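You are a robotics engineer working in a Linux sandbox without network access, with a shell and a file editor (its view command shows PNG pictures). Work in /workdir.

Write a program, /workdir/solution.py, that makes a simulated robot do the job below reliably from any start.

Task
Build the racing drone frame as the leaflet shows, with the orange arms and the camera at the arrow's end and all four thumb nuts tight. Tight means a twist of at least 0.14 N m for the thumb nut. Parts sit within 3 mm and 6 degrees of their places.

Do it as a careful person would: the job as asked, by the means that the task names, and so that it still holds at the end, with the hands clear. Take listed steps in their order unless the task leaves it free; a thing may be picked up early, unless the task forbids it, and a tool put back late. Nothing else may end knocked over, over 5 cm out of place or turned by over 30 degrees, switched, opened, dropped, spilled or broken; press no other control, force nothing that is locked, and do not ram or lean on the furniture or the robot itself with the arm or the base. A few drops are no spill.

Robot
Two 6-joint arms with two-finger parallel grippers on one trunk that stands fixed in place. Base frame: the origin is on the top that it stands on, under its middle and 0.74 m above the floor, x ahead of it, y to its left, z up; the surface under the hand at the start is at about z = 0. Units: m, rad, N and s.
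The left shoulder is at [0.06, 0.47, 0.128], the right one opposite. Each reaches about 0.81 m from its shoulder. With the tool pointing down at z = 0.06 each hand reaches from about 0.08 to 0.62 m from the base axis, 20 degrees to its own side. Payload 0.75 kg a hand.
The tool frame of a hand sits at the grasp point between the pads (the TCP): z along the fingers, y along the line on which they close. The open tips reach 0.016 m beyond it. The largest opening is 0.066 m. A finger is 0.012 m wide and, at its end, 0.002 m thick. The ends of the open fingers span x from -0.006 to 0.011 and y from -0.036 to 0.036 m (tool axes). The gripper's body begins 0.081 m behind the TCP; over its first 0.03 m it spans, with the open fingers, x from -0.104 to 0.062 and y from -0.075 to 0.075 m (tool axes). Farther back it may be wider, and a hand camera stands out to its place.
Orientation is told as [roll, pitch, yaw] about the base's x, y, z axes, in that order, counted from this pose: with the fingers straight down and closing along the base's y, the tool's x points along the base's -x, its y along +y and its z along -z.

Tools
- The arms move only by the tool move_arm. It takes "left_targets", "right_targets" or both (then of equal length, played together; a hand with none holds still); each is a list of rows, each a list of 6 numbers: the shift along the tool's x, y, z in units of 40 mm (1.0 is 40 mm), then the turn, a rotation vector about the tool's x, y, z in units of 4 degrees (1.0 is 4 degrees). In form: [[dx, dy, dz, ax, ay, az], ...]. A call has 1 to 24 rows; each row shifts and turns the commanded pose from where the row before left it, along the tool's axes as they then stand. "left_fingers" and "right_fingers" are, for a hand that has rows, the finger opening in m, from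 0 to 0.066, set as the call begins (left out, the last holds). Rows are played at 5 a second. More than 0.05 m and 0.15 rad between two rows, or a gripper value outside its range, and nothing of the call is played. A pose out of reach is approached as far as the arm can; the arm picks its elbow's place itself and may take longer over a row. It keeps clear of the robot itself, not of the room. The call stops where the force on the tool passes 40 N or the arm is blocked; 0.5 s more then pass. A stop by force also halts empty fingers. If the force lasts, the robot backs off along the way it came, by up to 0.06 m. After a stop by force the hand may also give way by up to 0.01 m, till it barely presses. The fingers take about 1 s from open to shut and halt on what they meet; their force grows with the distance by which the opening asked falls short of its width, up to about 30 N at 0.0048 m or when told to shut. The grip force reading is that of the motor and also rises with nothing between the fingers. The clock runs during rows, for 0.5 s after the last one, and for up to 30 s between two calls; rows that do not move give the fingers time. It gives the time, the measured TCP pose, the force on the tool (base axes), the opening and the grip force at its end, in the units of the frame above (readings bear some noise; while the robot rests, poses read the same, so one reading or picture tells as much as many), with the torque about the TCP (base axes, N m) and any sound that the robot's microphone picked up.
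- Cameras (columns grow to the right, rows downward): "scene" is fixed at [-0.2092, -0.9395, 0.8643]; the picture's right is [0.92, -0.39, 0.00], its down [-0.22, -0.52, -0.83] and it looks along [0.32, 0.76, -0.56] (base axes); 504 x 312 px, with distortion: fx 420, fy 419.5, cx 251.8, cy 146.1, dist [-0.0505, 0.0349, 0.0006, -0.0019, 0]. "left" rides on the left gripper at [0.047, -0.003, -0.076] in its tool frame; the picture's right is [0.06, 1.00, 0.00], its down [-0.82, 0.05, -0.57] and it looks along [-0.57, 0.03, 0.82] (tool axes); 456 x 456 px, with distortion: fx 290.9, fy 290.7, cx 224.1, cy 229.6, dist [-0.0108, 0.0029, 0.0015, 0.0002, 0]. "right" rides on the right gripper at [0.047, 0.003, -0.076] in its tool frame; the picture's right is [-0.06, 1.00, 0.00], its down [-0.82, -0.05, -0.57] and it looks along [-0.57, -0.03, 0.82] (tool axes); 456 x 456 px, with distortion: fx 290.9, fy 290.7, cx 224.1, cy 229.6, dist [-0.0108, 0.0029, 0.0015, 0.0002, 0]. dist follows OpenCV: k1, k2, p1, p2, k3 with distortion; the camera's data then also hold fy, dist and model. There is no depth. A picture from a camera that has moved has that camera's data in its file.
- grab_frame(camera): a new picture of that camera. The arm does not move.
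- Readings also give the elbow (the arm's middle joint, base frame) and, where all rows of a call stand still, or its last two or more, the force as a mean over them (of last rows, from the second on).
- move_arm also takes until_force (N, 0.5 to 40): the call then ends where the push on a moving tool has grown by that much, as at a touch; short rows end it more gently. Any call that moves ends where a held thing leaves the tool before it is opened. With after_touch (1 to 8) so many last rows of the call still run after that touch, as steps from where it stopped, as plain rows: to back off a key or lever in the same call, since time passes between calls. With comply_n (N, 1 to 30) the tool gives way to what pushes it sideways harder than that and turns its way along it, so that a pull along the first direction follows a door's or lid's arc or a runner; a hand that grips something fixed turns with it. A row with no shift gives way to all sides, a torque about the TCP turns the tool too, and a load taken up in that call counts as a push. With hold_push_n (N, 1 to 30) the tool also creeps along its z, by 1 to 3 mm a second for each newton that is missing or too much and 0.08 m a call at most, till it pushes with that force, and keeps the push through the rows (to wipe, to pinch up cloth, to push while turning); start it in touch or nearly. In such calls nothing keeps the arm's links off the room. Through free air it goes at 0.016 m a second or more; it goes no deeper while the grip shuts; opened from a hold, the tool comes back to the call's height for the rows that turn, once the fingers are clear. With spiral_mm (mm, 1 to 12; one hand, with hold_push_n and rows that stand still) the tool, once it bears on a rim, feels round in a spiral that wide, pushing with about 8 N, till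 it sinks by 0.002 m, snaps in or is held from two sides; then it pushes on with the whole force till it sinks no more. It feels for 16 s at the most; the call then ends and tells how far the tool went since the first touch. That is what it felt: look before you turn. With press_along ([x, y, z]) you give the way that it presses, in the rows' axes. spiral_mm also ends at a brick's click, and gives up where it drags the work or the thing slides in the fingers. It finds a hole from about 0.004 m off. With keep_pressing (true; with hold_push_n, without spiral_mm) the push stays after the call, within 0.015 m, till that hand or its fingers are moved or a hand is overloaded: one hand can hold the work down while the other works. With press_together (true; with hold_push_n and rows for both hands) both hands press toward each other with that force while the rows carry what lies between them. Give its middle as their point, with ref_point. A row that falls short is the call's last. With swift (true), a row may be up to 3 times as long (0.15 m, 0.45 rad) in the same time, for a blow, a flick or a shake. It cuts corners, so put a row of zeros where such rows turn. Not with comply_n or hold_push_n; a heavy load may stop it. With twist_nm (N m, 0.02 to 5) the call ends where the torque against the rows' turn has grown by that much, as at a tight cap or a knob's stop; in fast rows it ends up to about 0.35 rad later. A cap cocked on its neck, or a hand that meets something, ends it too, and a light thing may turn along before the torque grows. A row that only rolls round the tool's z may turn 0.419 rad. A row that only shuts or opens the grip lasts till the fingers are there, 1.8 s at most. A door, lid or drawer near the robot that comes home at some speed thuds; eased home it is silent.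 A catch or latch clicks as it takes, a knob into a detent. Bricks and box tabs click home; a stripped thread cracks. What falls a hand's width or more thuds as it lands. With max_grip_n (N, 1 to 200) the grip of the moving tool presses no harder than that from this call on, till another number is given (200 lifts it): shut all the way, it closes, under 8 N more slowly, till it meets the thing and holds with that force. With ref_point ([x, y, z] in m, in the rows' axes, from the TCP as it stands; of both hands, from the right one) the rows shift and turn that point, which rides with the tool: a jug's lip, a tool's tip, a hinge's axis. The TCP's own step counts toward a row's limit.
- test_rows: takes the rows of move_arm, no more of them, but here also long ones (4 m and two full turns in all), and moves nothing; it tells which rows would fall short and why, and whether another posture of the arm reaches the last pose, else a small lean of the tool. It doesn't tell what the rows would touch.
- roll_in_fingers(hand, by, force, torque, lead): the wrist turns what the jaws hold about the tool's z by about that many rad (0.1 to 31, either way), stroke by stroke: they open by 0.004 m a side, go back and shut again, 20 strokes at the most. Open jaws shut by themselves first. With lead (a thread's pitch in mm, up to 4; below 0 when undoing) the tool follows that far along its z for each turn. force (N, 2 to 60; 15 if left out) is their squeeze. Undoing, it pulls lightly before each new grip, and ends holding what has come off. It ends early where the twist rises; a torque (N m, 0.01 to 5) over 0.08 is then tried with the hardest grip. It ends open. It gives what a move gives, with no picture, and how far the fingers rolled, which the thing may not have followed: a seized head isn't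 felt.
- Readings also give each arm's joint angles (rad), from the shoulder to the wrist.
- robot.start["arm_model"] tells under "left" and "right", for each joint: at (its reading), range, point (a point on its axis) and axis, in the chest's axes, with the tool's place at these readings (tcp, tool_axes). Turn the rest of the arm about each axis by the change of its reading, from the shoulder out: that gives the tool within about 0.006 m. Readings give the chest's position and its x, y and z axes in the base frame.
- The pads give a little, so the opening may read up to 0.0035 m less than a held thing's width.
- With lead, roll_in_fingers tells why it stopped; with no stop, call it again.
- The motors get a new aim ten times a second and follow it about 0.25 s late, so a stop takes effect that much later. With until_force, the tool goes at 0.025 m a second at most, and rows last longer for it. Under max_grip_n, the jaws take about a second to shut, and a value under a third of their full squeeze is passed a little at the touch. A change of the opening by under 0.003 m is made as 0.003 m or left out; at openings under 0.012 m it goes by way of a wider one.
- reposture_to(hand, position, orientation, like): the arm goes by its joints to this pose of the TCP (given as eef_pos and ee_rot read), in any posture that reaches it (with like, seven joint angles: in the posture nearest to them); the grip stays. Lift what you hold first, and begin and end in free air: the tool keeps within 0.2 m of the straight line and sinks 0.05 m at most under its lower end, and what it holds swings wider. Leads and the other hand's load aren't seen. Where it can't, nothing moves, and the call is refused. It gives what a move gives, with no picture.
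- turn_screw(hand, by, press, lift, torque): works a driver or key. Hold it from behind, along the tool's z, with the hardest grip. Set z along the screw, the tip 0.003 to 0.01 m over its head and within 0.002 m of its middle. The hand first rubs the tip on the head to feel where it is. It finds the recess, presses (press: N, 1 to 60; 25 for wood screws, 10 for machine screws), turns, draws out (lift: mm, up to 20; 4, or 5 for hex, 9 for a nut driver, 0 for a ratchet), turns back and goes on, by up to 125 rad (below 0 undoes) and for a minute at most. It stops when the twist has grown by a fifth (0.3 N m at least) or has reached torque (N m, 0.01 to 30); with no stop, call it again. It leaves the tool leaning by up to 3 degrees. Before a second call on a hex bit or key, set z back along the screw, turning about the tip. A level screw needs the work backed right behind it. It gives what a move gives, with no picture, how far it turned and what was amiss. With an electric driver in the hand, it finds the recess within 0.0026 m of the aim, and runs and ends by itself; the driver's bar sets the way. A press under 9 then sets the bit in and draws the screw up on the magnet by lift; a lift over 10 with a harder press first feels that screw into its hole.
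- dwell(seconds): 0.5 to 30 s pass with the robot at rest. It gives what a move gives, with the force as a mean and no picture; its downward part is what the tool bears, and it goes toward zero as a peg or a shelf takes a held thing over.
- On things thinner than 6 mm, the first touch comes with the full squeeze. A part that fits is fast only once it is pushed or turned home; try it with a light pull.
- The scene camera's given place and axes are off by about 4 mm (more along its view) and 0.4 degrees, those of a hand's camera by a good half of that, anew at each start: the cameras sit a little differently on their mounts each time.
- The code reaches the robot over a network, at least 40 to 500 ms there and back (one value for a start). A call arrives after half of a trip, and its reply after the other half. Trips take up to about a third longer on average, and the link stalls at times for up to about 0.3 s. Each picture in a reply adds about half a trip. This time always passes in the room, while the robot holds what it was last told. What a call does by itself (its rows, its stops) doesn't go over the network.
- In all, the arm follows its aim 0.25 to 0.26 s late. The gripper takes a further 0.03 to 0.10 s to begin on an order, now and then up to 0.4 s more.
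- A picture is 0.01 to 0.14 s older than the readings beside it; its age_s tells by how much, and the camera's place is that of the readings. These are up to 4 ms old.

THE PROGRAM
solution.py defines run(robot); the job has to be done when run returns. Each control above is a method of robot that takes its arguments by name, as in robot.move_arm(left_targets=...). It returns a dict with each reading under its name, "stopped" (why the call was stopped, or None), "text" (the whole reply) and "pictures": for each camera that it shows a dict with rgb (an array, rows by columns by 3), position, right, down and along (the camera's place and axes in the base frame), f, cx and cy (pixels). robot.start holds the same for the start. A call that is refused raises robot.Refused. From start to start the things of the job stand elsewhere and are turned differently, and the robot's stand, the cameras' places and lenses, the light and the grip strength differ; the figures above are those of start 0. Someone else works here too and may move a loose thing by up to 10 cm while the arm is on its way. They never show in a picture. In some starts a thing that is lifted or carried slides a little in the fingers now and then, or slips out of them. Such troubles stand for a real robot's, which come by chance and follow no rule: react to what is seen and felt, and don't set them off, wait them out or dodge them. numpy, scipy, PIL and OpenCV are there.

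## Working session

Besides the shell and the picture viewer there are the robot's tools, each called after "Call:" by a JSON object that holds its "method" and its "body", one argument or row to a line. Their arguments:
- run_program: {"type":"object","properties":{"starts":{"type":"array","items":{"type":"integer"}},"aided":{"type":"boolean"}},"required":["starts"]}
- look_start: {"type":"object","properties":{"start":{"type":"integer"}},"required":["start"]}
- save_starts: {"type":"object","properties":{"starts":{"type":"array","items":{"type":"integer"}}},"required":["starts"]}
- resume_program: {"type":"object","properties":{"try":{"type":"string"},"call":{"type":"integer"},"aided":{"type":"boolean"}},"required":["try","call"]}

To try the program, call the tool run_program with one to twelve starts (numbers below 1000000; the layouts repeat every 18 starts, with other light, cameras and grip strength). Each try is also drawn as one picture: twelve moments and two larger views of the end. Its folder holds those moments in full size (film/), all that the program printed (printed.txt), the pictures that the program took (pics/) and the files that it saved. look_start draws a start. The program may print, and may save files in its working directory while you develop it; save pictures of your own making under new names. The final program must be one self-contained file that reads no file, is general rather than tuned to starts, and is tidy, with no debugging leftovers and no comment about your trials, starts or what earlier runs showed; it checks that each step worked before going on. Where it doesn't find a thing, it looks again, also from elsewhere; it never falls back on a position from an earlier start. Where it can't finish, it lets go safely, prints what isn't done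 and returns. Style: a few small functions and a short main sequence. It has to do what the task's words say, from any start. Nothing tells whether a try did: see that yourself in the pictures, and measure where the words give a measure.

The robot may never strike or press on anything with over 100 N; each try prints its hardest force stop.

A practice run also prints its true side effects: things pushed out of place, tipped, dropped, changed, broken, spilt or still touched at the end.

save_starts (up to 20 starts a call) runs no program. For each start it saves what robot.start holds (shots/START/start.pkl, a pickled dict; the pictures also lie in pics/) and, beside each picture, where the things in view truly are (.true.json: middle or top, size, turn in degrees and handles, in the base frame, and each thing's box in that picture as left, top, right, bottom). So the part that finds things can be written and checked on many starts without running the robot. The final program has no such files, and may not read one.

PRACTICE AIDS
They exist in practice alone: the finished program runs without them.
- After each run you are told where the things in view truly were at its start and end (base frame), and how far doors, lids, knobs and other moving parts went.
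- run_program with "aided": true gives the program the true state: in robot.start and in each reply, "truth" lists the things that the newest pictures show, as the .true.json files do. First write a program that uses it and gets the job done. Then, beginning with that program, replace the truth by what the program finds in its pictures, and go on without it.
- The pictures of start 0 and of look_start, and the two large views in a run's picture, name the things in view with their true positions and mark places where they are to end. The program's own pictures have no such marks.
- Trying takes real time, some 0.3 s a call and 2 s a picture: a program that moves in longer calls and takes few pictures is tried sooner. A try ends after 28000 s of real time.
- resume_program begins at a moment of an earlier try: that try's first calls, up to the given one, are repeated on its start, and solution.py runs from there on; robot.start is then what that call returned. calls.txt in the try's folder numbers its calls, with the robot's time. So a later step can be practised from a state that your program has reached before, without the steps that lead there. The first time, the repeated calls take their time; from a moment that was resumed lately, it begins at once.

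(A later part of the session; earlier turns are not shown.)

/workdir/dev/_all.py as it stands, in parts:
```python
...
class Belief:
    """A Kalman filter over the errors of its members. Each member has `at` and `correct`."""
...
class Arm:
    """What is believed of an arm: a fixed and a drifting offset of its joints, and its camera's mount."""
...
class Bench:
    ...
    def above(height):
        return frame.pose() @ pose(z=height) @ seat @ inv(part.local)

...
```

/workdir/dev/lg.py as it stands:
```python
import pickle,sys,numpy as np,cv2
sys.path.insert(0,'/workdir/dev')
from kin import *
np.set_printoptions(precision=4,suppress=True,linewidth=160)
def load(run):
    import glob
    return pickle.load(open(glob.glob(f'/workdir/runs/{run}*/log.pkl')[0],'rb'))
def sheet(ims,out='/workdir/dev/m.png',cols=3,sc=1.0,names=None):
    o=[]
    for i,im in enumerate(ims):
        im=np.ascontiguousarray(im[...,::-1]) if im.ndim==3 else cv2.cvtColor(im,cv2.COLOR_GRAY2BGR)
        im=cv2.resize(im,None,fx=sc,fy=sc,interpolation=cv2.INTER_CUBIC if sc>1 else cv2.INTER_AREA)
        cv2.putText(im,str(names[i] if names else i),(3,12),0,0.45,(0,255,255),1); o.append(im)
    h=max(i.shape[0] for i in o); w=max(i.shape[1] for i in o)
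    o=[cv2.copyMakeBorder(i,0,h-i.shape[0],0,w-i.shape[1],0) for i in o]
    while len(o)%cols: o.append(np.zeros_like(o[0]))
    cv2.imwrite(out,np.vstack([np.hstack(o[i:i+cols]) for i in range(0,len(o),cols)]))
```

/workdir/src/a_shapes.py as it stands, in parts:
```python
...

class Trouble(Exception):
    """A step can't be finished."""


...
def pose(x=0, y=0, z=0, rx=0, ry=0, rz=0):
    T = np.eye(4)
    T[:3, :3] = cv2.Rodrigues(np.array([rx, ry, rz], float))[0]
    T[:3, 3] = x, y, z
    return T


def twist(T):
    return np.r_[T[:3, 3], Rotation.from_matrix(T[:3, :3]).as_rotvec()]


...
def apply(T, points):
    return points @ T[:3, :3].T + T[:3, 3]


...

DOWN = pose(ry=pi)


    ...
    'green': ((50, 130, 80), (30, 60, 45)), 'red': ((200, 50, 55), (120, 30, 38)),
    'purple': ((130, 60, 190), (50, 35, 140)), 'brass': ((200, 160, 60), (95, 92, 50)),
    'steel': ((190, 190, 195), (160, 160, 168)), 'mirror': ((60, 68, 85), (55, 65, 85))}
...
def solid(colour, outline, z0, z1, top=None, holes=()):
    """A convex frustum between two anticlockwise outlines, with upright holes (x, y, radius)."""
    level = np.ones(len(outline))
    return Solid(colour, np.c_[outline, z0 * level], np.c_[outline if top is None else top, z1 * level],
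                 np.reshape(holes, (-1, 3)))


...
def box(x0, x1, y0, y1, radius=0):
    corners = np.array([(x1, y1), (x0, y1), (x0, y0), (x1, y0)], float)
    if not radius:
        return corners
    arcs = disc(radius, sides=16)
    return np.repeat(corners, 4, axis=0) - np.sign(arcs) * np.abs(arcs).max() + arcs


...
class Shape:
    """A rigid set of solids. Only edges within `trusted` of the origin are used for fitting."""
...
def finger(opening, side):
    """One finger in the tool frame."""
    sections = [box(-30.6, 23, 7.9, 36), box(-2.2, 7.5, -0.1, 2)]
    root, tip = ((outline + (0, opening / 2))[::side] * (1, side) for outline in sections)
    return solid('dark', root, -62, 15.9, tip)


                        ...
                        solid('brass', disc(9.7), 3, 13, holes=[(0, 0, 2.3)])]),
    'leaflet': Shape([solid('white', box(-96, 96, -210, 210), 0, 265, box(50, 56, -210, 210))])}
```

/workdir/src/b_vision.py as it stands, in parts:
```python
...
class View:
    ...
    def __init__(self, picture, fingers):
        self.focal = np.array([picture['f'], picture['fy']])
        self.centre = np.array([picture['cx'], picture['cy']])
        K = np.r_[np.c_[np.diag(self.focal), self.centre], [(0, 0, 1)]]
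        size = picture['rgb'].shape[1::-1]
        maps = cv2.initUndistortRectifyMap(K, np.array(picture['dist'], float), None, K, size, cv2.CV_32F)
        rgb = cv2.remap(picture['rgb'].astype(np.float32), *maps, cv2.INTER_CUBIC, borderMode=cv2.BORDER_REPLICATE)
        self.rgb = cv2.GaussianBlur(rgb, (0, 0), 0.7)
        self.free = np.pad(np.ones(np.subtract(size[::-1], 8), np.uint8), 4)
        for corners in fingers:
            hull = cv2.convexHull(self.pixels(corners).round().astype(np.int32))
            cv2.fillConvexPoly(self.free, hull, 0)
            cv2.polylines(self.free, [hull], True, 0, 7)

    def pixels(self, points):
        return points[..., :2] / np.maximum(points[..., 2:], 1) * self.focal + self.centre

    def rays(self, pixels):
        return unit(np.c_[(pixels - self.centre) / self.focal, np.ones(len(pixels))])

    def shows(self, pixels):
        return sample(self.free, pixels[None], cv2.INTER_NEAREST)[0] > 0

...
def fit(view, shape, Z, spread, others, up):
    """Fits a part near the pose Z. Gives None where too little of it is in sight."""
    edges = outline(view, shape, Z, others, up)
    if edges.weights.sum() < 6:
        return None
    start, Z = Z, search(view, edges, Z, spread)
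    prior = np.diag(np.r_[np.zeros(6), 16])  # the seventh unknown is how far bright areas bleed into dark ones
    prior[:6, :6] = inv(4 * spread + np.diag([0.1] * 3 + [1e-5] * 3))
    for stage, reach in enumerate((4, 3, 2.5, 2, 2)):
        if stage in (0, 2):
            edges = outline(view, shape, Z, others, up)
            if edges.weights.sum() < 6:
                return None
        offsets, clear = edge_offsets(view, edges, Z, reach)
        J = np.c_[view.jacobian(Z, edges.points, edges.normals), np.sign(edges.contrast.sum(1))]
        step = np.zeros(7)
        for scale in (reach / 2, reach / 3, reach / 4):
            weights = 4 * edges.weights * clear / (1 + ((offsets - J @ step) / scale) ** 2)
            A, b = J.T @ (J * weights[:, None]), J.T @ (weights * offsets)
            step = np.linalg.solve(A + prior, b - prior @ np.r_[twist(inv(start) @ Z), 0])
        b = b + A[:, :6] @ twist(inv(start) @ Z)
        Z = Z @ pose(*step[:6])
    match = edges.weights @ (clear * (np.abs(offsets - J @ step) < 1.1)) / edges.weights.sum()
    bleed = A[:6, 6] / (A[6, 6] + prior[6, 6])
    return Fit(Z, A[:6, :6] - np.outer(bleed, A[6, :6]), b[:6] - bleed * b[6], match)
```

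```bash
cd /workdir && sed -n 1,75p runs/010_start9/printed.txt | cut -c1-150; echo ...; sed -n '/mount camera/,/mount spacer/p' runs/010_start9/printed.txt | cut -c1-150;  sed -n '/mount top/,$p' runs/010_start9/printed.txt | cut -c1-150
```

```text
site [220.    15.     0.     0.     0.     3.14]
park top plate 0
  high   0.99 [  1.5  -0.4 -66.0 |  -8   -3  -23]
  low    0.98 [  1.1   0.6 -18.2 |  -7    3   -2]
  at     0 [  0.5   0.1  -0.0 |   5    7   -4]
  shut   20.40 [  0.6   1.1   2.2 |  -2    7   -4]
  held   0.96 [  0.8   0.0   1.3 |  -6   -5   -4] 20.40
  over   0.96 [  0.8  -0.0   1.0 |  -5   -5  -39]
  down   0 [  0.9   1.1  -0.9 |   6   -4    1]
  left   0.99 [  1.4   1.4  -0.0 |  -1    1  -21]
plate 17
  high   0.95 [  2.9  -2.9 -68.2 |  20   -3  -24]
  low    0.94 [ -1.1   0.9 -39.5 |  -6   -5    0]
  at     0 [ -0.3  -0.8   0.2 |  -0   -4   -1]
  shut   3.60 [ -0.2  -0.7   0.5 |   2   -3   -1]
  held   0.88 [  0.1  -0.3   0.4 |  -2   -3    1] 3.60
  over   0.85 [  0.1  -0.3   0.3 |  -2   -4    1]
  down   0 [  0.6   0.6   4.3 |   8    2   -0]
  left   0.89 [ -0.2   1.5  -0.0 |  -0    0   16]
mount orange arm left 37
  high   0.95 [  0.3   2.2 -68.3 |   9   12  -14]
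  low    0.87 [ -0.2  -2.3 -21.3 |   0    3    1]
  at     0 [  0.6   0.0   0.9 |   0    2   -1]
  shut   12.00 [  0.4   0.2   1.8 |  -1    2   -1]
  held   0.80 [  0.7   0.0  -0.2 |  -3  -24   -0] 12.00
  pre    0.90 0.70 [-41.7  -4.5  76.3 | -15   18    5] [0.25 0.26 0.25 3.69 3.33 2.57]
  high   0.98 0.69 [  1.6  -0.3  61.1 |   1    3   -0] [0.22 0.25 0.31 3.52 3.27 2.15]
  step   [ -0.1  -1.1  54.4 |  -5    3   -0]
  hover  0.99 0.70 [ -0.9  -1.0  48.4 |  -6    3    1] [0.18 0.19 0.26 2.85 2.66 1.82]
  fix    [ -0.8  -0.1  47.3 |  -2    6    1]
  fix    [ -0.0   0.5  47.3 |   0    4    1]
  in     [  0.1   0.7  44.4 |   4   -0    1]
  on     0.94 0.68 [  0.6  -0.0  39.9 |   1    3   -1] [0.16 0.17 0.24 2.55 2.34 1.66]
  low    0.93 0.70 [  0.2  -0.5   4.4 |   1   -0    4] [0.17 0.17 0.23 2.32 2.14 1.83]
  step   [  0.1   0.0   2.4 |   1   -2   -3]
  seat   0.92 0.72 [  0.3   0.5   0.6 |   2   -2   -0] [0.15 0.15 0.19 2.06 1.89 1.59]
  free   0.97 0.78 [  0.6   0.4   0.6 |   0   -3    1] [0.21 0.21 0.21 2.42 2.35 2.5 ]
mount orange arm left 67
  high   0.96 [ -1.4  -1.6 -67.9 |  -3  -12    7]
  low    0.91 [  0.6   0.5 -23.4 |   4   -6    1]
  at     0 [  0.5   0.8  -0.4 |   1   -2   -1]
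  shut   12.00 [  0.6   0.9  -0.3 |  -1   -3    4]
  held   0.79 [  0.8   0.1  -0.6 |  -6   54   -5] 12.00
  pre    0.84 0.71 [-42.2  -2.1  76.8 |  -5   -4    5] [0.24 0.25 0.24 3.53 3.19 2.52]
  high   1.00 0.71 [  0.4  -2.2  58.5 |  -8   -6    5] [0.23 0.24 0.37 3.65 3.32 2.58]
  step   [  0.8  -1.3  52.8 |  -1    7    0]
  hover  0.98 0.72 [ -2.1   0.1  48.5 |   5   -1    3] [0.19 0.19 0.3  3.01 2.7  2.16]
  fix    [ -0.0  -0.4  46.6 |  -3   -1   -2]
  in     [ -1.2   1.0  45.5 |   1    8    0]
  on     0.94 0.70 [ -0.3   0.1  38.6 |  -3    5   -1] [0.18 0.17 0.26 2.68 2.6  1.91]
  low    0.96 0.74 [ -0.9   0.4   8.1 |  -7    1   -0] [0.17 0.17 0.22 2.38 2.21 1.93]
  step   [ -0.8  -0.8   3.0 |  -3    0   -1]
  seat   0.92 0.73 [ -0.8  -0.6   0.5 |  -3    2   -1] [0.16 0.16 0.19 2.11 1.97 1.68]
  free   0.99 0.80 [ -0.5  -0.4   0.4 |   2   -2    1] [0.23 0.22 0.22 2.35 2.27 2.8 ]
mount white arm left 98
  high   0.91 [  4.0  -3.5 -68.9 |   7   -1  -14]
  low    0.84 [ -0.3  -1.2 -19.8 |   1    9   -1]
  at     0 [  0.3  -0.8  -0.5 |   5    2    2]
  shut   12.00 [ -1.0   1.7  -0.3 |  -6   -5    2]
  held   0.79 [ -0.3   0.0  -2.0 | -22  -19   -9] 12.00
  pre    0.92 0.77 [-41.0  -2.9  76.8 |   4  -11    6] [0.24 0.24 0.24 3.51 2.92 2.37]
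  high   0.93 0.81 [ -0.9   0.6  54.4 |  10   -5   -2] [0.24 0.21 0.87 3.28 3.08 2.75]
  step   [  0.3   0.8  51.6 |  -5   -2   -0]
  hover  1.00 0.83 [  0.1   0.1  49.8 |   1    5   -2] [0.23 0.18 0.9  2.9  2.72 2.43]
  in     [  1.0  -0.7  43.9 |  -6    2   -3]
  on     0.95 0.83 [ -0.4   0.3  39.1 |   4   -2    6] [0.22 0.17 0.81 2.63 2.58 2.24]
  low    0.92 0.85 [ -0.0  -1.0   6.6 |   3   -7    6] [0.21 0.17 0.56 2.44 2.12 2.2 ]
  step   [  0.0  -1.1   3.8 |  -0   -1    6]
  seat   0.95 0.82 [  0.4   0.4  -1.0 |  -2   -2    2] [0.18 0.16 0.42 2.2  1.87 1.95]
  free   0.88 0.88 [ -0.3   0.3  -0.1 |   1   -3    4] [0.24 0.23 0.25 2.21 2.19 3.  ]
mount white arm left 128
  high   0.94 [ -3.7  -0.4 -114.6 |  -8   17   23]
  low    0.81 [  1.9  -0.0 -18.0 |  -3   25    8]
  at     0 [ -0.2  -0.4   0.9 |   1    0    1]
  shut   12.00 [  0.1  -1.0   0.1 |   3    0    1]
...
mount camera deck left 159
  high   0.95 [ -1.0  -1.7 -74.0 |  10   -0    9]
  low    0.94 [  0.1  -0.3 -27.5 |   2    9    1]
  at     0 [ -0.4   0.2   0.3 |  -0   -1   -1]
  shut   29.00 [ -0.5  -0.0  -0.8 |  -0   -3   -8]
  held   0.91 [ -0.5  -0.0  -1.1 |  -1   -0   -1] 29.00
  pre    0.74 0.86 [ -3.7  -0.2  71.0 |  -0   15    9] [0.3  0.27 0.34 3.19 3.82 2.63]
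  high   0.73 0.84 [ -0.9   0.5  55.5 |   7   -5    0] [0.24 0.23 0.28 3.05 3.3  2.05]
  step   [  0.5  -0.1  45.7 |   3   -3    1]
  hover  0.76 0.85 [  0.1  -0.1  40.9 |   4   -3    0] [0.19 0.18 0.21 2.4  2.42 1.78]
  in     [ -0.4  -0.3  35.4 |  -2   -0    1]
  on     0.71 0.85 [ -0.4  -0.2  30.4 |   2   -5    2] [0.16 0.16 0.18 2.08 1.99 1.61]
  low    0.65 0.84 [ -1.2   0.4   6.3 |  -2   13   -5] [0.16 0.16 0.17 1.87 1.81 1.67]
  step   [ -0.6   0.4   3.4 |   1    5   -5]
  seat   0.70 0.87 [ -0.9   0.5   0.0 |   5    7   -4] [0.15 0.15 0.15 1.66 1.6  1.5 ]
  free   0.68 0.93 [ -0.1   0.5   0.1 |   3    2   -4] [0.21 0.21 0.18 1.85 1.82 2.7 ]
mount spacer right 190
mount top plate right 319
  high   0.98 [ -1.8  -0.7 -69.4 |  -9   16   -9]
  low    0.98 [  0.2  -2.0 -19.9 |  -3   -3   -1]
  at     0 [  0.1   0.7  -0.3 |   1    1   -1]
  shut   20.40 [  0.0   1.0  -0.8 |   1    1    4]
  held   0.95 [  0.3  -0.1  -1.9 |  -3    0    2] 20.40
  pre    0.72 0.93 [ -0.7  -2.6  40.4 |  -7    7    2] [0.3  0.26 0.33 3.58 3.91 2.59]
  high   0.68 0.94 [ -4.6  -2.3  28.0 |  -6    3   -1] [0.24 0.21 0.26 3.04 3.72 2.02]
  step   [ -1.0  -0.7  19.3 |  -4    0   -2]
  hover  0.63 0.94 [ -0.5  -0.8  16.6 |  -6    1    0] [0.2  0.18 0.24 2.64 2.79 1.81]
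  fix    [ -0.2   0.1  14.1 |  -1   -1    0]
  in     [  0.4   0.3  10.8 |   1   -1    2]
  on     0.62 0.82 [  0.1   0.5   6.0 |   1    8    0] [0.17 0.16 0.19 2.36 2.08 1.64]
  low    0.65 0.83 [  0.3   0.7   7.9 |   1    1   -4] [0.15 0.15 0.17 2.12 1.81 1.47]
  step   [  0.3   0.6   4.1 |   1    3    2]
  seat   0.65 0.89 [  0.1   0.5  -0.1 |   0    7    2] [0.15 0.15 0.16 1.96 1.62 1.44]
  free   0.73 0.96 [  0.6   0.3   0.2 |  -0   -1    1] [0.21 0.21 0.18 1.93 1.86 2.87]
mount thumb nut right 351
  high   0.91 [  2.0   0.1 -69.0 | -12   21   15]
  low    0.82 [  2.6   0.0 -21.8 |  -4    1   13]
  at     0 [ -0.2   0.4   0.6 |  -2   -1    4]
  shut   18.20 [ -0.6   0.0   1.1 |  -2   -2    4]
  held   0.64 [ -0.1  -0.1   0.4 |  10   44   16] 18.20
  pre    0.82 0.86 [  2.8   3.2  38.8 |   8  -72   37] [ 0.31  0.28  0.39 13.48 12.82 25.91]
  high   0.74 0.84 [ -0.3   1.2  21.7 |   5  -14   15] [ 0.25  0.23  0.32 10.73  8.11 24.09]
  step   [ -0.4   0.6  15.8 |  -1   -1   -2]
  hover  0.70 0.75 [  1.1  -0.4  13.3 |   3    5   -5] [ 0.23  0.2   0.29  9.44  6.83 22.74]
  fix    [  0.5  -0.4  12.8 |   3    0    4]
  fix    [ -1.4  -1.4  12.8 |  -6    4   -0]
  fix    [ -0.2   0.5  12.7 |   2   -1   -0]
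  in     [ -0.2  -0.2   7.4 |  -1    2   -1]
  on     0.77 0.76 [ -0.6  -0.3   5.4 |  -0    2    7] [ 0.22  0.19  0.27  8.71  6.21 21.63]
calls 375 pics 117 real 390 cpu 19
```

```bash
cd /workdir/dev && python - <<'E'
from eng import *
for run in ('018_start9',):
    st,L=load(run); acc=None
    for i,(name,k,r) in enumerate(L):
        if name!='move_arm' or 'right_targets' not in k or i<60: continue
        rows=np.array(k['right_targets']); q=r['right_joint angles'][-1]
        d=np.radians(4)*rows[:,5].sum()
        print(i,len(rows),'cmd %.3f'%d,'dq %.3f'%(q-acc if acc is not None else 0),'q',q,'Tz',r['right_torque'][2],'w',r['right_grip_width'],k.get('right_fingers'),k.get('twist_nm'),(r['stopped'] or '')[:90]); acc=q
E
```

```text
61 1 cmd -0.004 dq 0.000 q -2.7 Tz -0.01 w 0.03 None None 
62 1 cmd 0.000 dq 0.000 q -2.7 Tz 0.0 w 0.0187 0.0 None 
63 14 cmd 5.408 dq 5.384 q 2.684 Tz 0.01 w 0.0187 None 0.15 
64 1 cmd -0.000 dq 0.007 q 2.691 Tz 0.02 w 0.0298 0.03 None 
65 14 cmd -5.400 dq -5.382 q -2.691 Tz -0.05 w 0.0298 None None 
67 1 cmd -0.008 dq -0.013 q -2.704 Tz -0.02 w 0.0298 None None 
68 1 cmd 0.000 dq 0.000 q -2.704 Tz 0.01 w 0.0185 0.0 None 
69 14 cmd 5.409 dq 5.390 q 2.686 Tz -0.01 w 0.018 None 0.15 
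70 1 cmd 0.000 dq 0.007 q 2.693 Tz 0.01 w 0.03 0.03 None 
71 14 cmd -5.400 dq -5.379 q -2.686 Tz -0.09 w 0.03 None None 
73 1 cmd -0.013 dq -0.019 q -2.705 Tz -0.05 w 0.03 None None 
74 1 cmd -0.000 dq 0.000 q -2.705 Tz 0.02 w 0.0187 0.0 None 
75 14 cmd 5.408 dq 5.393 q 2.688 Tz 0.03 w 0.0187 None 0.15 
76 1 cmd -0.000 dq 0.009 q 2.697 Tz 0.06 w 0.0298 0.03 None 
77 14 cmd -5.400 dq -5.380 q -2.683 Tz -0.01 w 0.0298 None None 
79 1 cmd -0.007 dq -0.022 q -2.705 Tz 0.0 w 0.0298 None None 
80 1 cmd 0.000 dq 0.001 q -2.704 Tz 0.01 w 0.0185 0.0 None 
81 14 cmd 5.405 dq 5.383 q 2.679 Tz 0.11 w 0.0182 None 0.15 
82 1 cmd -0.000 dq 0.021 q 2.7 Tz 0.0 w 0.0302 0.03 None 
83 14 cmd -5.400 dq -5.397 q -2.697 Tz 0.01 w 0.0302 None None 
85 1 cmd -0.014 dq -0.007 q -2.704 Tz -0.07 w 0.0302 None None 
86 1 cmd -0.000 dq 0.000 q -2.704 Tz 0.0 w 0.0187 0.0 None 
87 14 cmd 5.402 dq 1.348 q -1.356 Tz -0.25 w 0.018 None 0.15 stopped in row 5 (right hand): the torque grew by the amount asked; the commanded pose is 
89 2 cmd 0.250 dq 0.208 q -1.148 Tz 0.27 w 0.0182 None None 
90 2 cmd 0.250 dq 0.260 q -0.888 Tz 0.07 w 0.0154 None None 
91 2 cmd 0.250 dq 0.242 q -0.646 Tz -0.03 w 0.0 None None stopped in row 2 (right hand): the held thing left the tool; the commanded pose is now the
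92 2 cmd 0.250 dq 0.238 q -0.408 Tz -0.01 w 0.0 None None 
94 2 cmd 0.250 dq 0.246 q -0.162 Tz 0.08 w 0.0 None None 
95 2 cmd 0.250 dq 0.258 q 0.096 Tz -0.03 w 0.0 None None 
96 2 cmd 0.250 dq 0.246 q 0.342 Tz 0.02 w 0.0 None None 
97 2 cmd 0.250 dq 0.250 q 0.592 Tz 0.01 w 0.0 None None 
99 2 cmd 0.250 dq 0.248 q 0.84 Tz 0.02 w 0.0 None None 
100 2 cmd 0.250 dq 0.254 q 1.094 Tz 0.02 w 0.0 None None 
101 2 cmd 0.250 dq 0.239 q 1.333 Tz 0.11 w 0.0 None None 
102 2 cmd 0.250 dq 0.259 q 1.592 Tz 0.08 w 0.0 None None 
104 2 cmd 0.250 dq 0.244 q 1.836 Tz 0.09 w 0.0 None None 
105 2 cmd 0.250 dq 0.253 q 2.089 Tz 0.07 w 0.0 None None 
106 2 cmd 0.250 dq 0.246 q 2.335 Tz 0.1 w 0.0 None None 
107 2 cmd 0.250 dq 0.257 q 2.592 Tz 0.02 w 0.0 None None 
109 2 cmd 0.250 dq 0.248 q 2.84 Tz -0.05 w 0.0 None None 
110 1 cmd 0.000 dq 0.003 q 2.843 Tz -0.04 w 0.03 0.03 None 
111 14 cmd -5.554 dq -5.536 q -2.693 Tz 0.02 w 0.03 None None 
112 1 cmd -0.000 dq -0.009 q -2.702 Tz 0.03 w 0.0 0.0 None 
113 2 cmd 0.250 dq 0.239 q -2.463 Tz -0.02 w 0.0 None None 
114 2 cmd 0.250 dq 0.255 q -2.208 Tz 0.02 w 0.0 None None 
115 2 cmd 0.250 dq 0.248 q -1.96 Tz -0.01 w 0.0 None None 
117 2 cmd 0.250 dq 0.243 q -1.717 Tz 0.0 w 0.0 None None 
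118 2 cmd 0.250 dq 0.251 q -1.466 Tz 0.0 w 0.0 None None 
119 2 cmd 0.250 dq 0.253 q -1.213 Tz 0.04 w 0.0 None None 
120 2 cmd 0.250 dq 0.250 q -0.963 Tz 0.05 w 0.0 None None 
122 2 cmd 0.250 dq 0.253 q -0.71 Tz 0.02 w 0.0 None None 
123 2 cmd 0.250 dq 0.251 q -0.459 Tz 0.0 w 0.0 None None 
124 2 cmd 0.250 dq 0.250 q -0.209 Tz -0.02 w 0.0 None None 
125 2 cmd 0.250 dq 0.246 q 0.037 Tz 0.02 w 0.0 None None 
127 2 cmd 0.250 dq 0.254 q 0.291 Tz -0.04 w 0.0 None None 
128 2 cmd 0.250 dq 0.245 q 0.536 Tz 0.03 w 0.0 None None 
```

```bash
cd /workdir/dev && python - <<'E'
from eng import *
for run in ('015_start9','016_start9','017_start9'):
    st,L=load(run); acc=None; print(run); out=[]
    for i,(name,k,r) in enumerate(L):
        if name!='move_arm' or 'right_targets' not in k: continue
        rows=np.array(k['right_targets']); q=r['right_joint angles'][-1]
        d=np.radians(4)*rows[:,5].sum()
        if acc is not None and d>0.05 and r['right_grip_width']<0.022 and i>25: out.append('%d:%.2f/%+.3f q%.2f T%.2f w%.1f%s'%(i,d,q-acc-d,q,r['right_torque'][2],r['right_grip_width']*1e3,'S' if r['stopped'] else ''))
        acc=q
    print(' | '.join(out))
st,L=load('018_start9'); print(L[91][2]['stopped']); print(L[87][2]['stopped'])
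E
```

```text
015_start9
31:5.40/-0.009 q2.69 T0.02 w18.0 | 40:5.40/-0.011 q2.69 T0.02 w18.7 | 46:5.41/-0.015 q2.69 T0.04 w18.2 | 54:5.40/-0.019 q2.68 T0.04 w18.7 | 63:5.40/-0.021 q2.69 T0.01 w18.0 | 72:5.41/-0.017 q2.69 T0.04 w18.7 | 80:5.40/-0.015 q2.69 T0.05 w18.2 | 88:5.41/-0.018 q2.68 T0.12 w18.7 | 97:5.40/-2.284 q0.41 T-0.02 w18.2S | 99:0.07/-0.032 q0.45 T0.11 w18.2Traceback (most recent call last):
  File "<stdin>", line 3, in <module>
  File "/workdir/dev/lg.py", line 7, in load
    return pickle.load(open(glob.glob(f'/workdir/runs/{run}*/log.pkl')[0],'rb'))
                            ~~~~~~~~~~~~~~~~~~~~~~~~~~~~~~~~~~~~~~~~~~^^^
IndexError: list index out of range
```

```bash
cd /workdir && for r in 016 017; do echo == $r; cut -c1-170 runs/${r}_start9/printed.txt | head -60; done; grep -n "" runs/016_start9/solution.py | tail -16 | cut -c1-220; cd dev;  python - <<'E'
from eng import *
st,L=load('018_start9'); print(L[91][2]['stopped']); print(L[87][2]['stopped'])
E
```

```text
== 016
press 583.4 [0.2498, 0.0445, 0.0618] F [3.1, 7.0, 16.6] Tz 0.0 w 0.0187 q -2.704 [] None
      [('top plate', [0.215, 0.015, 0.048], 176.0), ('thumb nut', [0.249, 0.045, 0.049], -30.0)]
turn 589.2 [0.251, 0.045, 0.0591] F [-0.5, 0.0, 1.2] Tz -0.15 w 0.0187 q -1.791 ['stopped in row 11 (right hand)'] stopped in row 11 (right hand): the torque grew by the 
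      [('top plate', [0.215, 0.016, 0.048], 176.0), ('thumb nut', [0.249, 0.045, 0.049], -79.0)]
more 590.8 [0.251, 0.045, 0.0591] F [4.7, 9.3, 15.8] Tz 0.16 w 0.0187 q -1.747 [] None
      [('top plate', [0.215, 0.016, 0.048], 176.0), ('thumb nut', [0.249, 0.045, 0.049], -81.0)]
more 592.5 [0.2511, 0.0452, 0.0591] F [3.0, 6.2, 16.9] Tz 0.15 w 0.019 q -1.679 [] None
      [('top plate', [0.215, 0.016, 0.048], 176.0), ('thumb nut', [0.25, 0.046, 0.049], -85.0)]
more 594.2 [0.2512, 0.0454, 0.0591] F [-3.0, -7.2, 13.2] Tz 0.25 w 0.019 q -1.609 [] None
      [('top plate', [0.215, 0.017, 0.048], 176.0), ('thumb nut', [0.25, 0.046, 0.049], -88.0)]
more 595.9 [0.2515, 0.0456, 0.0594] F [0.0, 1.7, 22.5] Tz 0.22 w 0.019 q -1.539 [] None
      [('top plate', [0.215, 0.017, 0.048], 175.0), ('thumb nut', [0.25, 0.046, 0.049], -92.0)]
more 597.5 [0.2516, 0.0459, 0.0595] F [2.8, 5.0, 21.3] Tz 0.2 w 0.019 q -1.47 [] None
      [('top plate', [0.215, 0.018, 0.048], 175.0), ('thumb nut', [0.25, 0.047, 0.049], -96.0)]
more 599.1 [0.2517, 0.046, 0.0595] F [-4.4, -12.2, 12.6] Tz 0.26 w 0.019 q -1.401 [] None
      [('top plate', [0.215, 0.018, 0.048], 175.0), ('thumb nut', [0.25, 0.047, 0.049], -99.0)]
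more 600.8 [0.2517, 0.0461, 0.0595] F [-0.9, -1.5, 22.2] Tz 0.29 w 0.019 q -1.335 [] None
      [('top plate', [0.215, 0.018, 0.048], 175.0), ('thumb nut', [0.25, 0.047, 0.049], -103.0)]
more 602.5 [0.2517, 0.0465, 0.0593] F [-2.9, -5.0, 18.3] Tz 0.28 w 0.019 q -1.267 [] None
      [('top plate', [0.215, 0.019, 0.048], 175.0), ('thumb nut', [0.25, 0.047, 0.049], -107.0)]
== 017
  frame  0.74
  high   0.96 [  2.9   2.0 -79.7 | -33    8   17]
  low    0.96 [  3.5   4.3 -23.2 | -17   -1  -24]
  at     0 [ -0.3   0.3   0.1 |  -3    3   -8]
  shut   18.50 [ -0.1   0.3  -0.1 |  -3    4  -10]
  held   0.81 [  0.3  -0.1  -0.6 |   1   -0    5] 18.50
  pre    0.77 0.74 [ -4.7  -0.8  42.5 |  26    9   20] [ 0.3   0.29  0.39 12.46  9.56 25.92]
  high   0.73 0.86 [ -1.1   1.2  23.1 |  15   21   21] [ 0.24  0.23  0.32 10.67  7.29 24.45]
  step   [ -0.7   1.3  15.6 |   3   10   -1]
  hover  0.74 0.80 [ -0.7  -0.7  10.6 |   1    5   20] [ 0.22  0.21  0.28  9.58  6.34 23.33]
  fix    [ -0.4   0.8  10.4 |  -2   -2    5]
  fix    [ -0.5   1.2  10.2 |   1   -0   -4]
  fix    [ -0.3   0.6  10.1 |   2    1   -1]
  fix    [ -0.4   0.5  10.0 |   2    1   -1]
  in     [ -0.3  -0.0   5.5 |  -3    5   -1]
  on     0.73 0.73 [ -0.3   0.0   4.5 |  -2    1   16] [ 0.21  0.2   0.27  8.94  5.81 22.45]
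      [('top plate', [0.217, 0.01, 0.048], -179.0), ('thumb nut', [0.186, -0.023, 0.054], 131.0)]
      [('top plate', [0.217, 0.01, 0.048], -179.0), ('thumb nut', [0.186, -0.023, 0.054], 131.0)]
hold 3.1338179473579286 [304.83 105.64  31.43   1.07  -2.45   0.27]
motor 26.599999999999998
      [('top plate', [0.217, 0.01, 0.048], -179.0), ('thumb nut', [0.186, -0.023, 0.054], 131.0)]
  nut    0.68 [ 1.2   0.09 75.19]
     shut [-0.41  0.09 21.13] 50
turn 510.0 [0.1867, -0.0247, 0.0665] Tz 0.01 w 0.0187 q 2.695 None []
      [('top plate', [0.218, 0.009, 0.05], -179.0), ('thumb nut', [0.187, -0.023, 0.053], -177.0)]
  nut    0.61 [ 2.21  0.21 20.54]
     shut [ 1.25  1.08 21.73] 56
turn 521.8 [0.188, -0.0257, 0.0662] Tz 0.04 w 0.0182 q 2.686 None []
      [('top plate', [0.218, 0.008, 0.051], -179.0), ('thumb nut', [0.187, -0.024, 0.052], -128.0)]
  nut    0.58 [-0.75  1.04 21.19]
     shut [ 0.08  0.07 19.96] 62
turn 534.1 [0.1872, -0.0258, 0.0653] Tz -0.03 w 0.0187 q 2.691 None []
      [('top plate', [0.218, 0.008, 0.051], -179.0), ('thumb nut', [0.187, -0.024, 0.052], -78.0)]
  nut    0.52 [ 0.87 -0.49 20.47]
     shut [ 1.01  0.2  20.98] 68
turn 547.4 [0.187, -0.0246, 0.0663] Tz 0.06 w 0.0182 q 2.686 None []
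      [('top plate', [0.218, 0.009, 0.051], 179.0), ('thumb nut', [0.187, -0.022, 0.051], -26.0)]
  nut    0.52 [-0.06  1.34 19.59]
     shut [ 1.06 -0.25 22.43] 74
turn 559.3 [0.1872, -0.0227, 0.0683] Tz 0.01 w 0.0187 q 2.688 None []
      [('top plate', [0.218, 0.01, 0.051], 178.0), ('thumb nut', [0.186, -0.021, 0.05], 25.0)]
  nut    0.51 [ 0.17  0.1  22.38]
     shut [-0.59  0.05 21.36] 80
turn 571.4 [0.1869, -0.022, 0.0677] Tz 0.07 w 0.018 q 2.69 None []
      [('top plate', [0.219, 0.01, 0.05], 179.0), ('thumb nut', [0.186, -0.021, 0.05], 84.0)]
  nut    0.61 [-0.24  0.61 22.57]
     shut [-0.94 -0.1  22.65] 86
turn 583.6 [0.1867, -0.0214, 0.0683] Tz -0.05 w 0.0187 q 0.878 stopped in row 10 (right hand): the torque grew by the amoun []
      [('top plate', [0.219, 0.01, 0.05], 179.0), ('thumb nut', [0.186, -0.021, 0.05], -120.0)]
more 585.1 [0.1866, -0.0214, 0.0684] Tz 0.09 w 0.0187 q 0.977 None []
more 586.1 [0.1865, -0.0214, 0.0684] Tz 0.13 w 0.0187 q 1.1 None []
more 587.1 [0.1865, -0.0213, 0.0685] Tz 0.16 w 0.0187 q 1.215 None []
      [('top plate', [0.219, 0.01, 0.05], 179.0), ('thumb nut', [0.186, -0.021, 0.05], -140.0)]
more 588.7 [0.1865, -0.0214, 0.0686] Tz 0.14 w 0.0187 q 1.333 None []
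more 589.6 [0.1863, -0.0214, 0.0686] Tz 0.09 w 0.0187 q 1.459 None []
more 590.6 [0.1863, -0.0212, 0.0685] Tz 0.12 w 0.0187 q 1.576 None []
      [('top plate', [0.219, 0.01, 0.05], 179.0), ('thumb nut', [0.186, -0.021, 0.05], -161.0)]
more 592.2 [0.1863, -0.0212, 0.0686] Tz 0.18 w 0.0187 q 1.688 None []
more 593.2 [0.1862, -0.0211, 0.0686] Tz 0.15 w 0.0187 q 1.813 None []
more 594.2 [0.1861, -0.0212, 0.0687] Tz 0.18 w 0.0187 q 1.93 None []
1:import numpy as np
2:def tr(robot):
3:    r=robot.grab_frame(camera='right')
4:    print('     ',[(t['name'],t['centre'],t['yaw']) for t in r['truth'] if t['name'] in('thumb nut','top plate') and t['centre'][2]>0.03])
5:def sh(n,r):
6:    print(n,r['time'],r['right_eef_pos'],'F',r['right_force'],'Tz',r['right_torque'][2],'w',r['right_grip_width'],'q',r['right_joint angles'][-1],[k[:70] for k,v in r.items() if v and k not in('text','pictures','truth'
7:def run(robot):
8:    r=sh('press',robot.move_arm(right_targets=[[0]*6]*8,hold_push_n=15)); tr(robot)
9:    r=sh('turn',robot.move_arm(right_targets=[[0,0,0,0,0,1.5]]*22,hold_push_n=15,twist_nm=0.15)); tr(robot)
10:    for i in range(8):
11:        r=sh('more',robot.move_arm(right_targets=[[0,0,0,0,0,0.5]]*2+[[0]*6]*0,hold_push_n=15)); tr(robot)
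12:        if abs(r['right_torque'][2])>0.45: break
stopped in row 2 (right hand): the held thing left the tool; the commanded pose is now the measured one
stopped in row 5 (right hand): the torque grew by the amount asked; the commanded pose is now the measured one
```

```bash
cd /workdir && df -h . | tail -1; du -sh runs; ls runs/010_start9/pics | head -12; ls runs/010_start9/pics | wc -l; head -8 runs/010_start9/calls.txt | cut -c1-200; cd dev; python - <<'E'
from eng import *
st,L=load('010_start9')
p=L[[i for i,e in enumerate(L) if e[0]=='grab_frame'][0]][2]
print(p.keys()); q=list(p['pictures'].values())[0]; print({k:(v if k!='rgb' else v.shape) for k,v in q.items()})
im=cv2.imread(sorted(glob.glob('../runs/010_start9/pics/*.png'))[3])[...,::-1]; print(im.shape, np.abs(im.astype(int)-q['rgb']).max() if im.shape==q['rgb'].shape else None)
for n in range(18):
    for f in sorted(glob.glob(f'/workdir/shots/{n}/pics/*scene.true.json')):
        print(n,[(t['centre'],t['yaw']) for t in json.load(open(f))['things'] if t['name']=='racing frame leaflet'])
E
```

```text
/dev/vda        252G  2.1G   80G   3% /
624M	runs
000_left.json
000_left.png
000_right.json
000_right.png
000_scene.json
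000_scene.png
005_right.json
005_right.png
007_right.json
007_right.png
013_right.json
013_right.png
240
1 6.4 s move_arm
2 12.1 s move_arm
3 12.4 s grab_frame
4 13.9 s move_arm
5 14.2 s grab_frame
6 15.5 s move_arm
7 16.6 s move_arm
8 18.0 s move_arm
dict_keys(['stopped', 'text', 'taken', 'truth', 'pictures'])
{'position': array([ 0.365, -0.101,  0.163]), 'right': array([-0.649, -0.761,  0.008]), 'down': array([-0.621,  0.535,  0.573]), 'along': array([-0.44 ,  0.367, -0.82 ]), 'f': 290.9, 'cx': 224.1, 'cy': 229.6, 'fy': 290.7, 'dist': array([-0.011,  0.003,  0.002,  0.   ,  0.   ]), 'model': 'radial', 'age_s': 0.049, 'rgb': (456, 456, 3)}
(456, 456, 3) 0
0 [([0.604, 0.063, 0.133], -92.0)]
1 [([0.546, 0.186, 0.133], -90.0)]
2 []
3 []
4 []
5 [([0.535, 0.032, 0.133], -89.0)]
6 [([0.629, 0.13, 0.133], -89.0)]
7 []
8 [([0.577, -0.003, 0.133], -90.0)]
9 []
10 [([0.628, 0.184, 0.133], -89.0)]
11 []
12 [([0.562, 0.049, 0.133], -89.0)]
13 [([0.542, 0.168, 0.133], -90.0)]
14 [([0.57, 0.134, 0.133], -88.0)]
15 []
16 []
17 []
```

```bash
cd /workdir && cp -r src src_v1 && python - <<'E'
import re
def sub(f,a,b,n=1):
    s=open(f).read(); assert a in s,(f,a); open(f,'w').write(s.replace(a,b) if n==0 else s.replace(a,b,n))
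f='src/a_shapes.py'
sub(f,'''class Trouble(Exception):
    """A step can't be finished."""
''','''class Setback(Exception):
    """A step went wrong and has to start over."""


class Trouble(Exception):
    """The job can't be finished."""
''')
sub(f,"'purple': ((130, 60, 190), (50, 35, 140))","'purple': ((130, 60, 190), (40, 28, 95))")
sub(f,''',
    'leaflet': Shape([solid('white', box(-96, 96, -210, 210), 0, 265, box(50, 56, -210, 210))])}''','}')
sub(f,'''DOWN = pose(ry=pi)
''','''def distance(a, b):
    """How far apart two poses are, seen from above."""
    return norm((a - b)[:2, 3])


DOWN = pose(ry=pi)
''')
f='src/b_vision.py'
sub(f,'''        self.free = np.pad(np.ones(np.subtract(size[::-1], 8), np.uint8), 4)
        for corners in fingers:
            hull = cv2.convexHull(self.pixels(corners).round().astype(np.int32))
            cv2.fillConvexPoly(self.free, hull, 0)
            cv2.polylines(self.free, [hull], True, 0, 7)
''','''        self.free = np.pad(np.ones(np.subtract(size[::-1], 8), np.uint8), 4)
        self.free *= 1 - self.silhouette(fingers, 7)

    def silhouette(self, solids, rim):
        """The pixels that (solid, pose in the camera) pairs cover, with a rim around them."""
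        mask = np.zeros_like(self.free)
        for s, Z in solids:
            corners = apply(Z, np.r_[s.low, s.high])
            if corners[:, 2].min() > 1:
                hull = cv2.convexHull(self.pixels(corners).round().astype(np.int32))
                cv2.fillConvexPoly(mask, hull, 1)
                cv2.polylines(mask, [hull], True, 1, rim)
        return mask
''')
sub(f,'''        b = b + A[:, :6] @ twist(inv(start) @ Z)
        Z = Z @ pose(*step[:6])
''','''        Z = Z @ pose(*step[:6])
''')
sub(f,'''    bleed = A[:6, 6] / (A[6, 6] + prior[6, 6])
''','''    bleed, b = A[:6, 6] / (A[6, 6] + prior[6, 6]), b - A[:, :6] @ step[:6]
''')
E
cd dev && python - <<'E'
from eng import *
class R: pass
r=R(); r.start=pickle.load(open('../shots/0/start.pkl','rb')); B=Belief(); h=Arm(B,'left',r.start)
for o in (66,0):
  for s in (1,-1):
    f=finger(o,s); print(apply(inv(h.mount),np.r_[f.low,f.high])[:,2])
E
```

```text
[ 27.402  58.154  57.205  26.453  98.895 104.461 104.39   98.825]
[ 23.689  54.441  53.492  22.74   96.601 102.167 102.096  96.53 ]
[ 26.287  57.039  56.09   25.338  97.781 103.346 103.275  97.71 ]
[ 24.804  55.556  54.607  23.855  97.716 103.282 103.211  97.645]
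```

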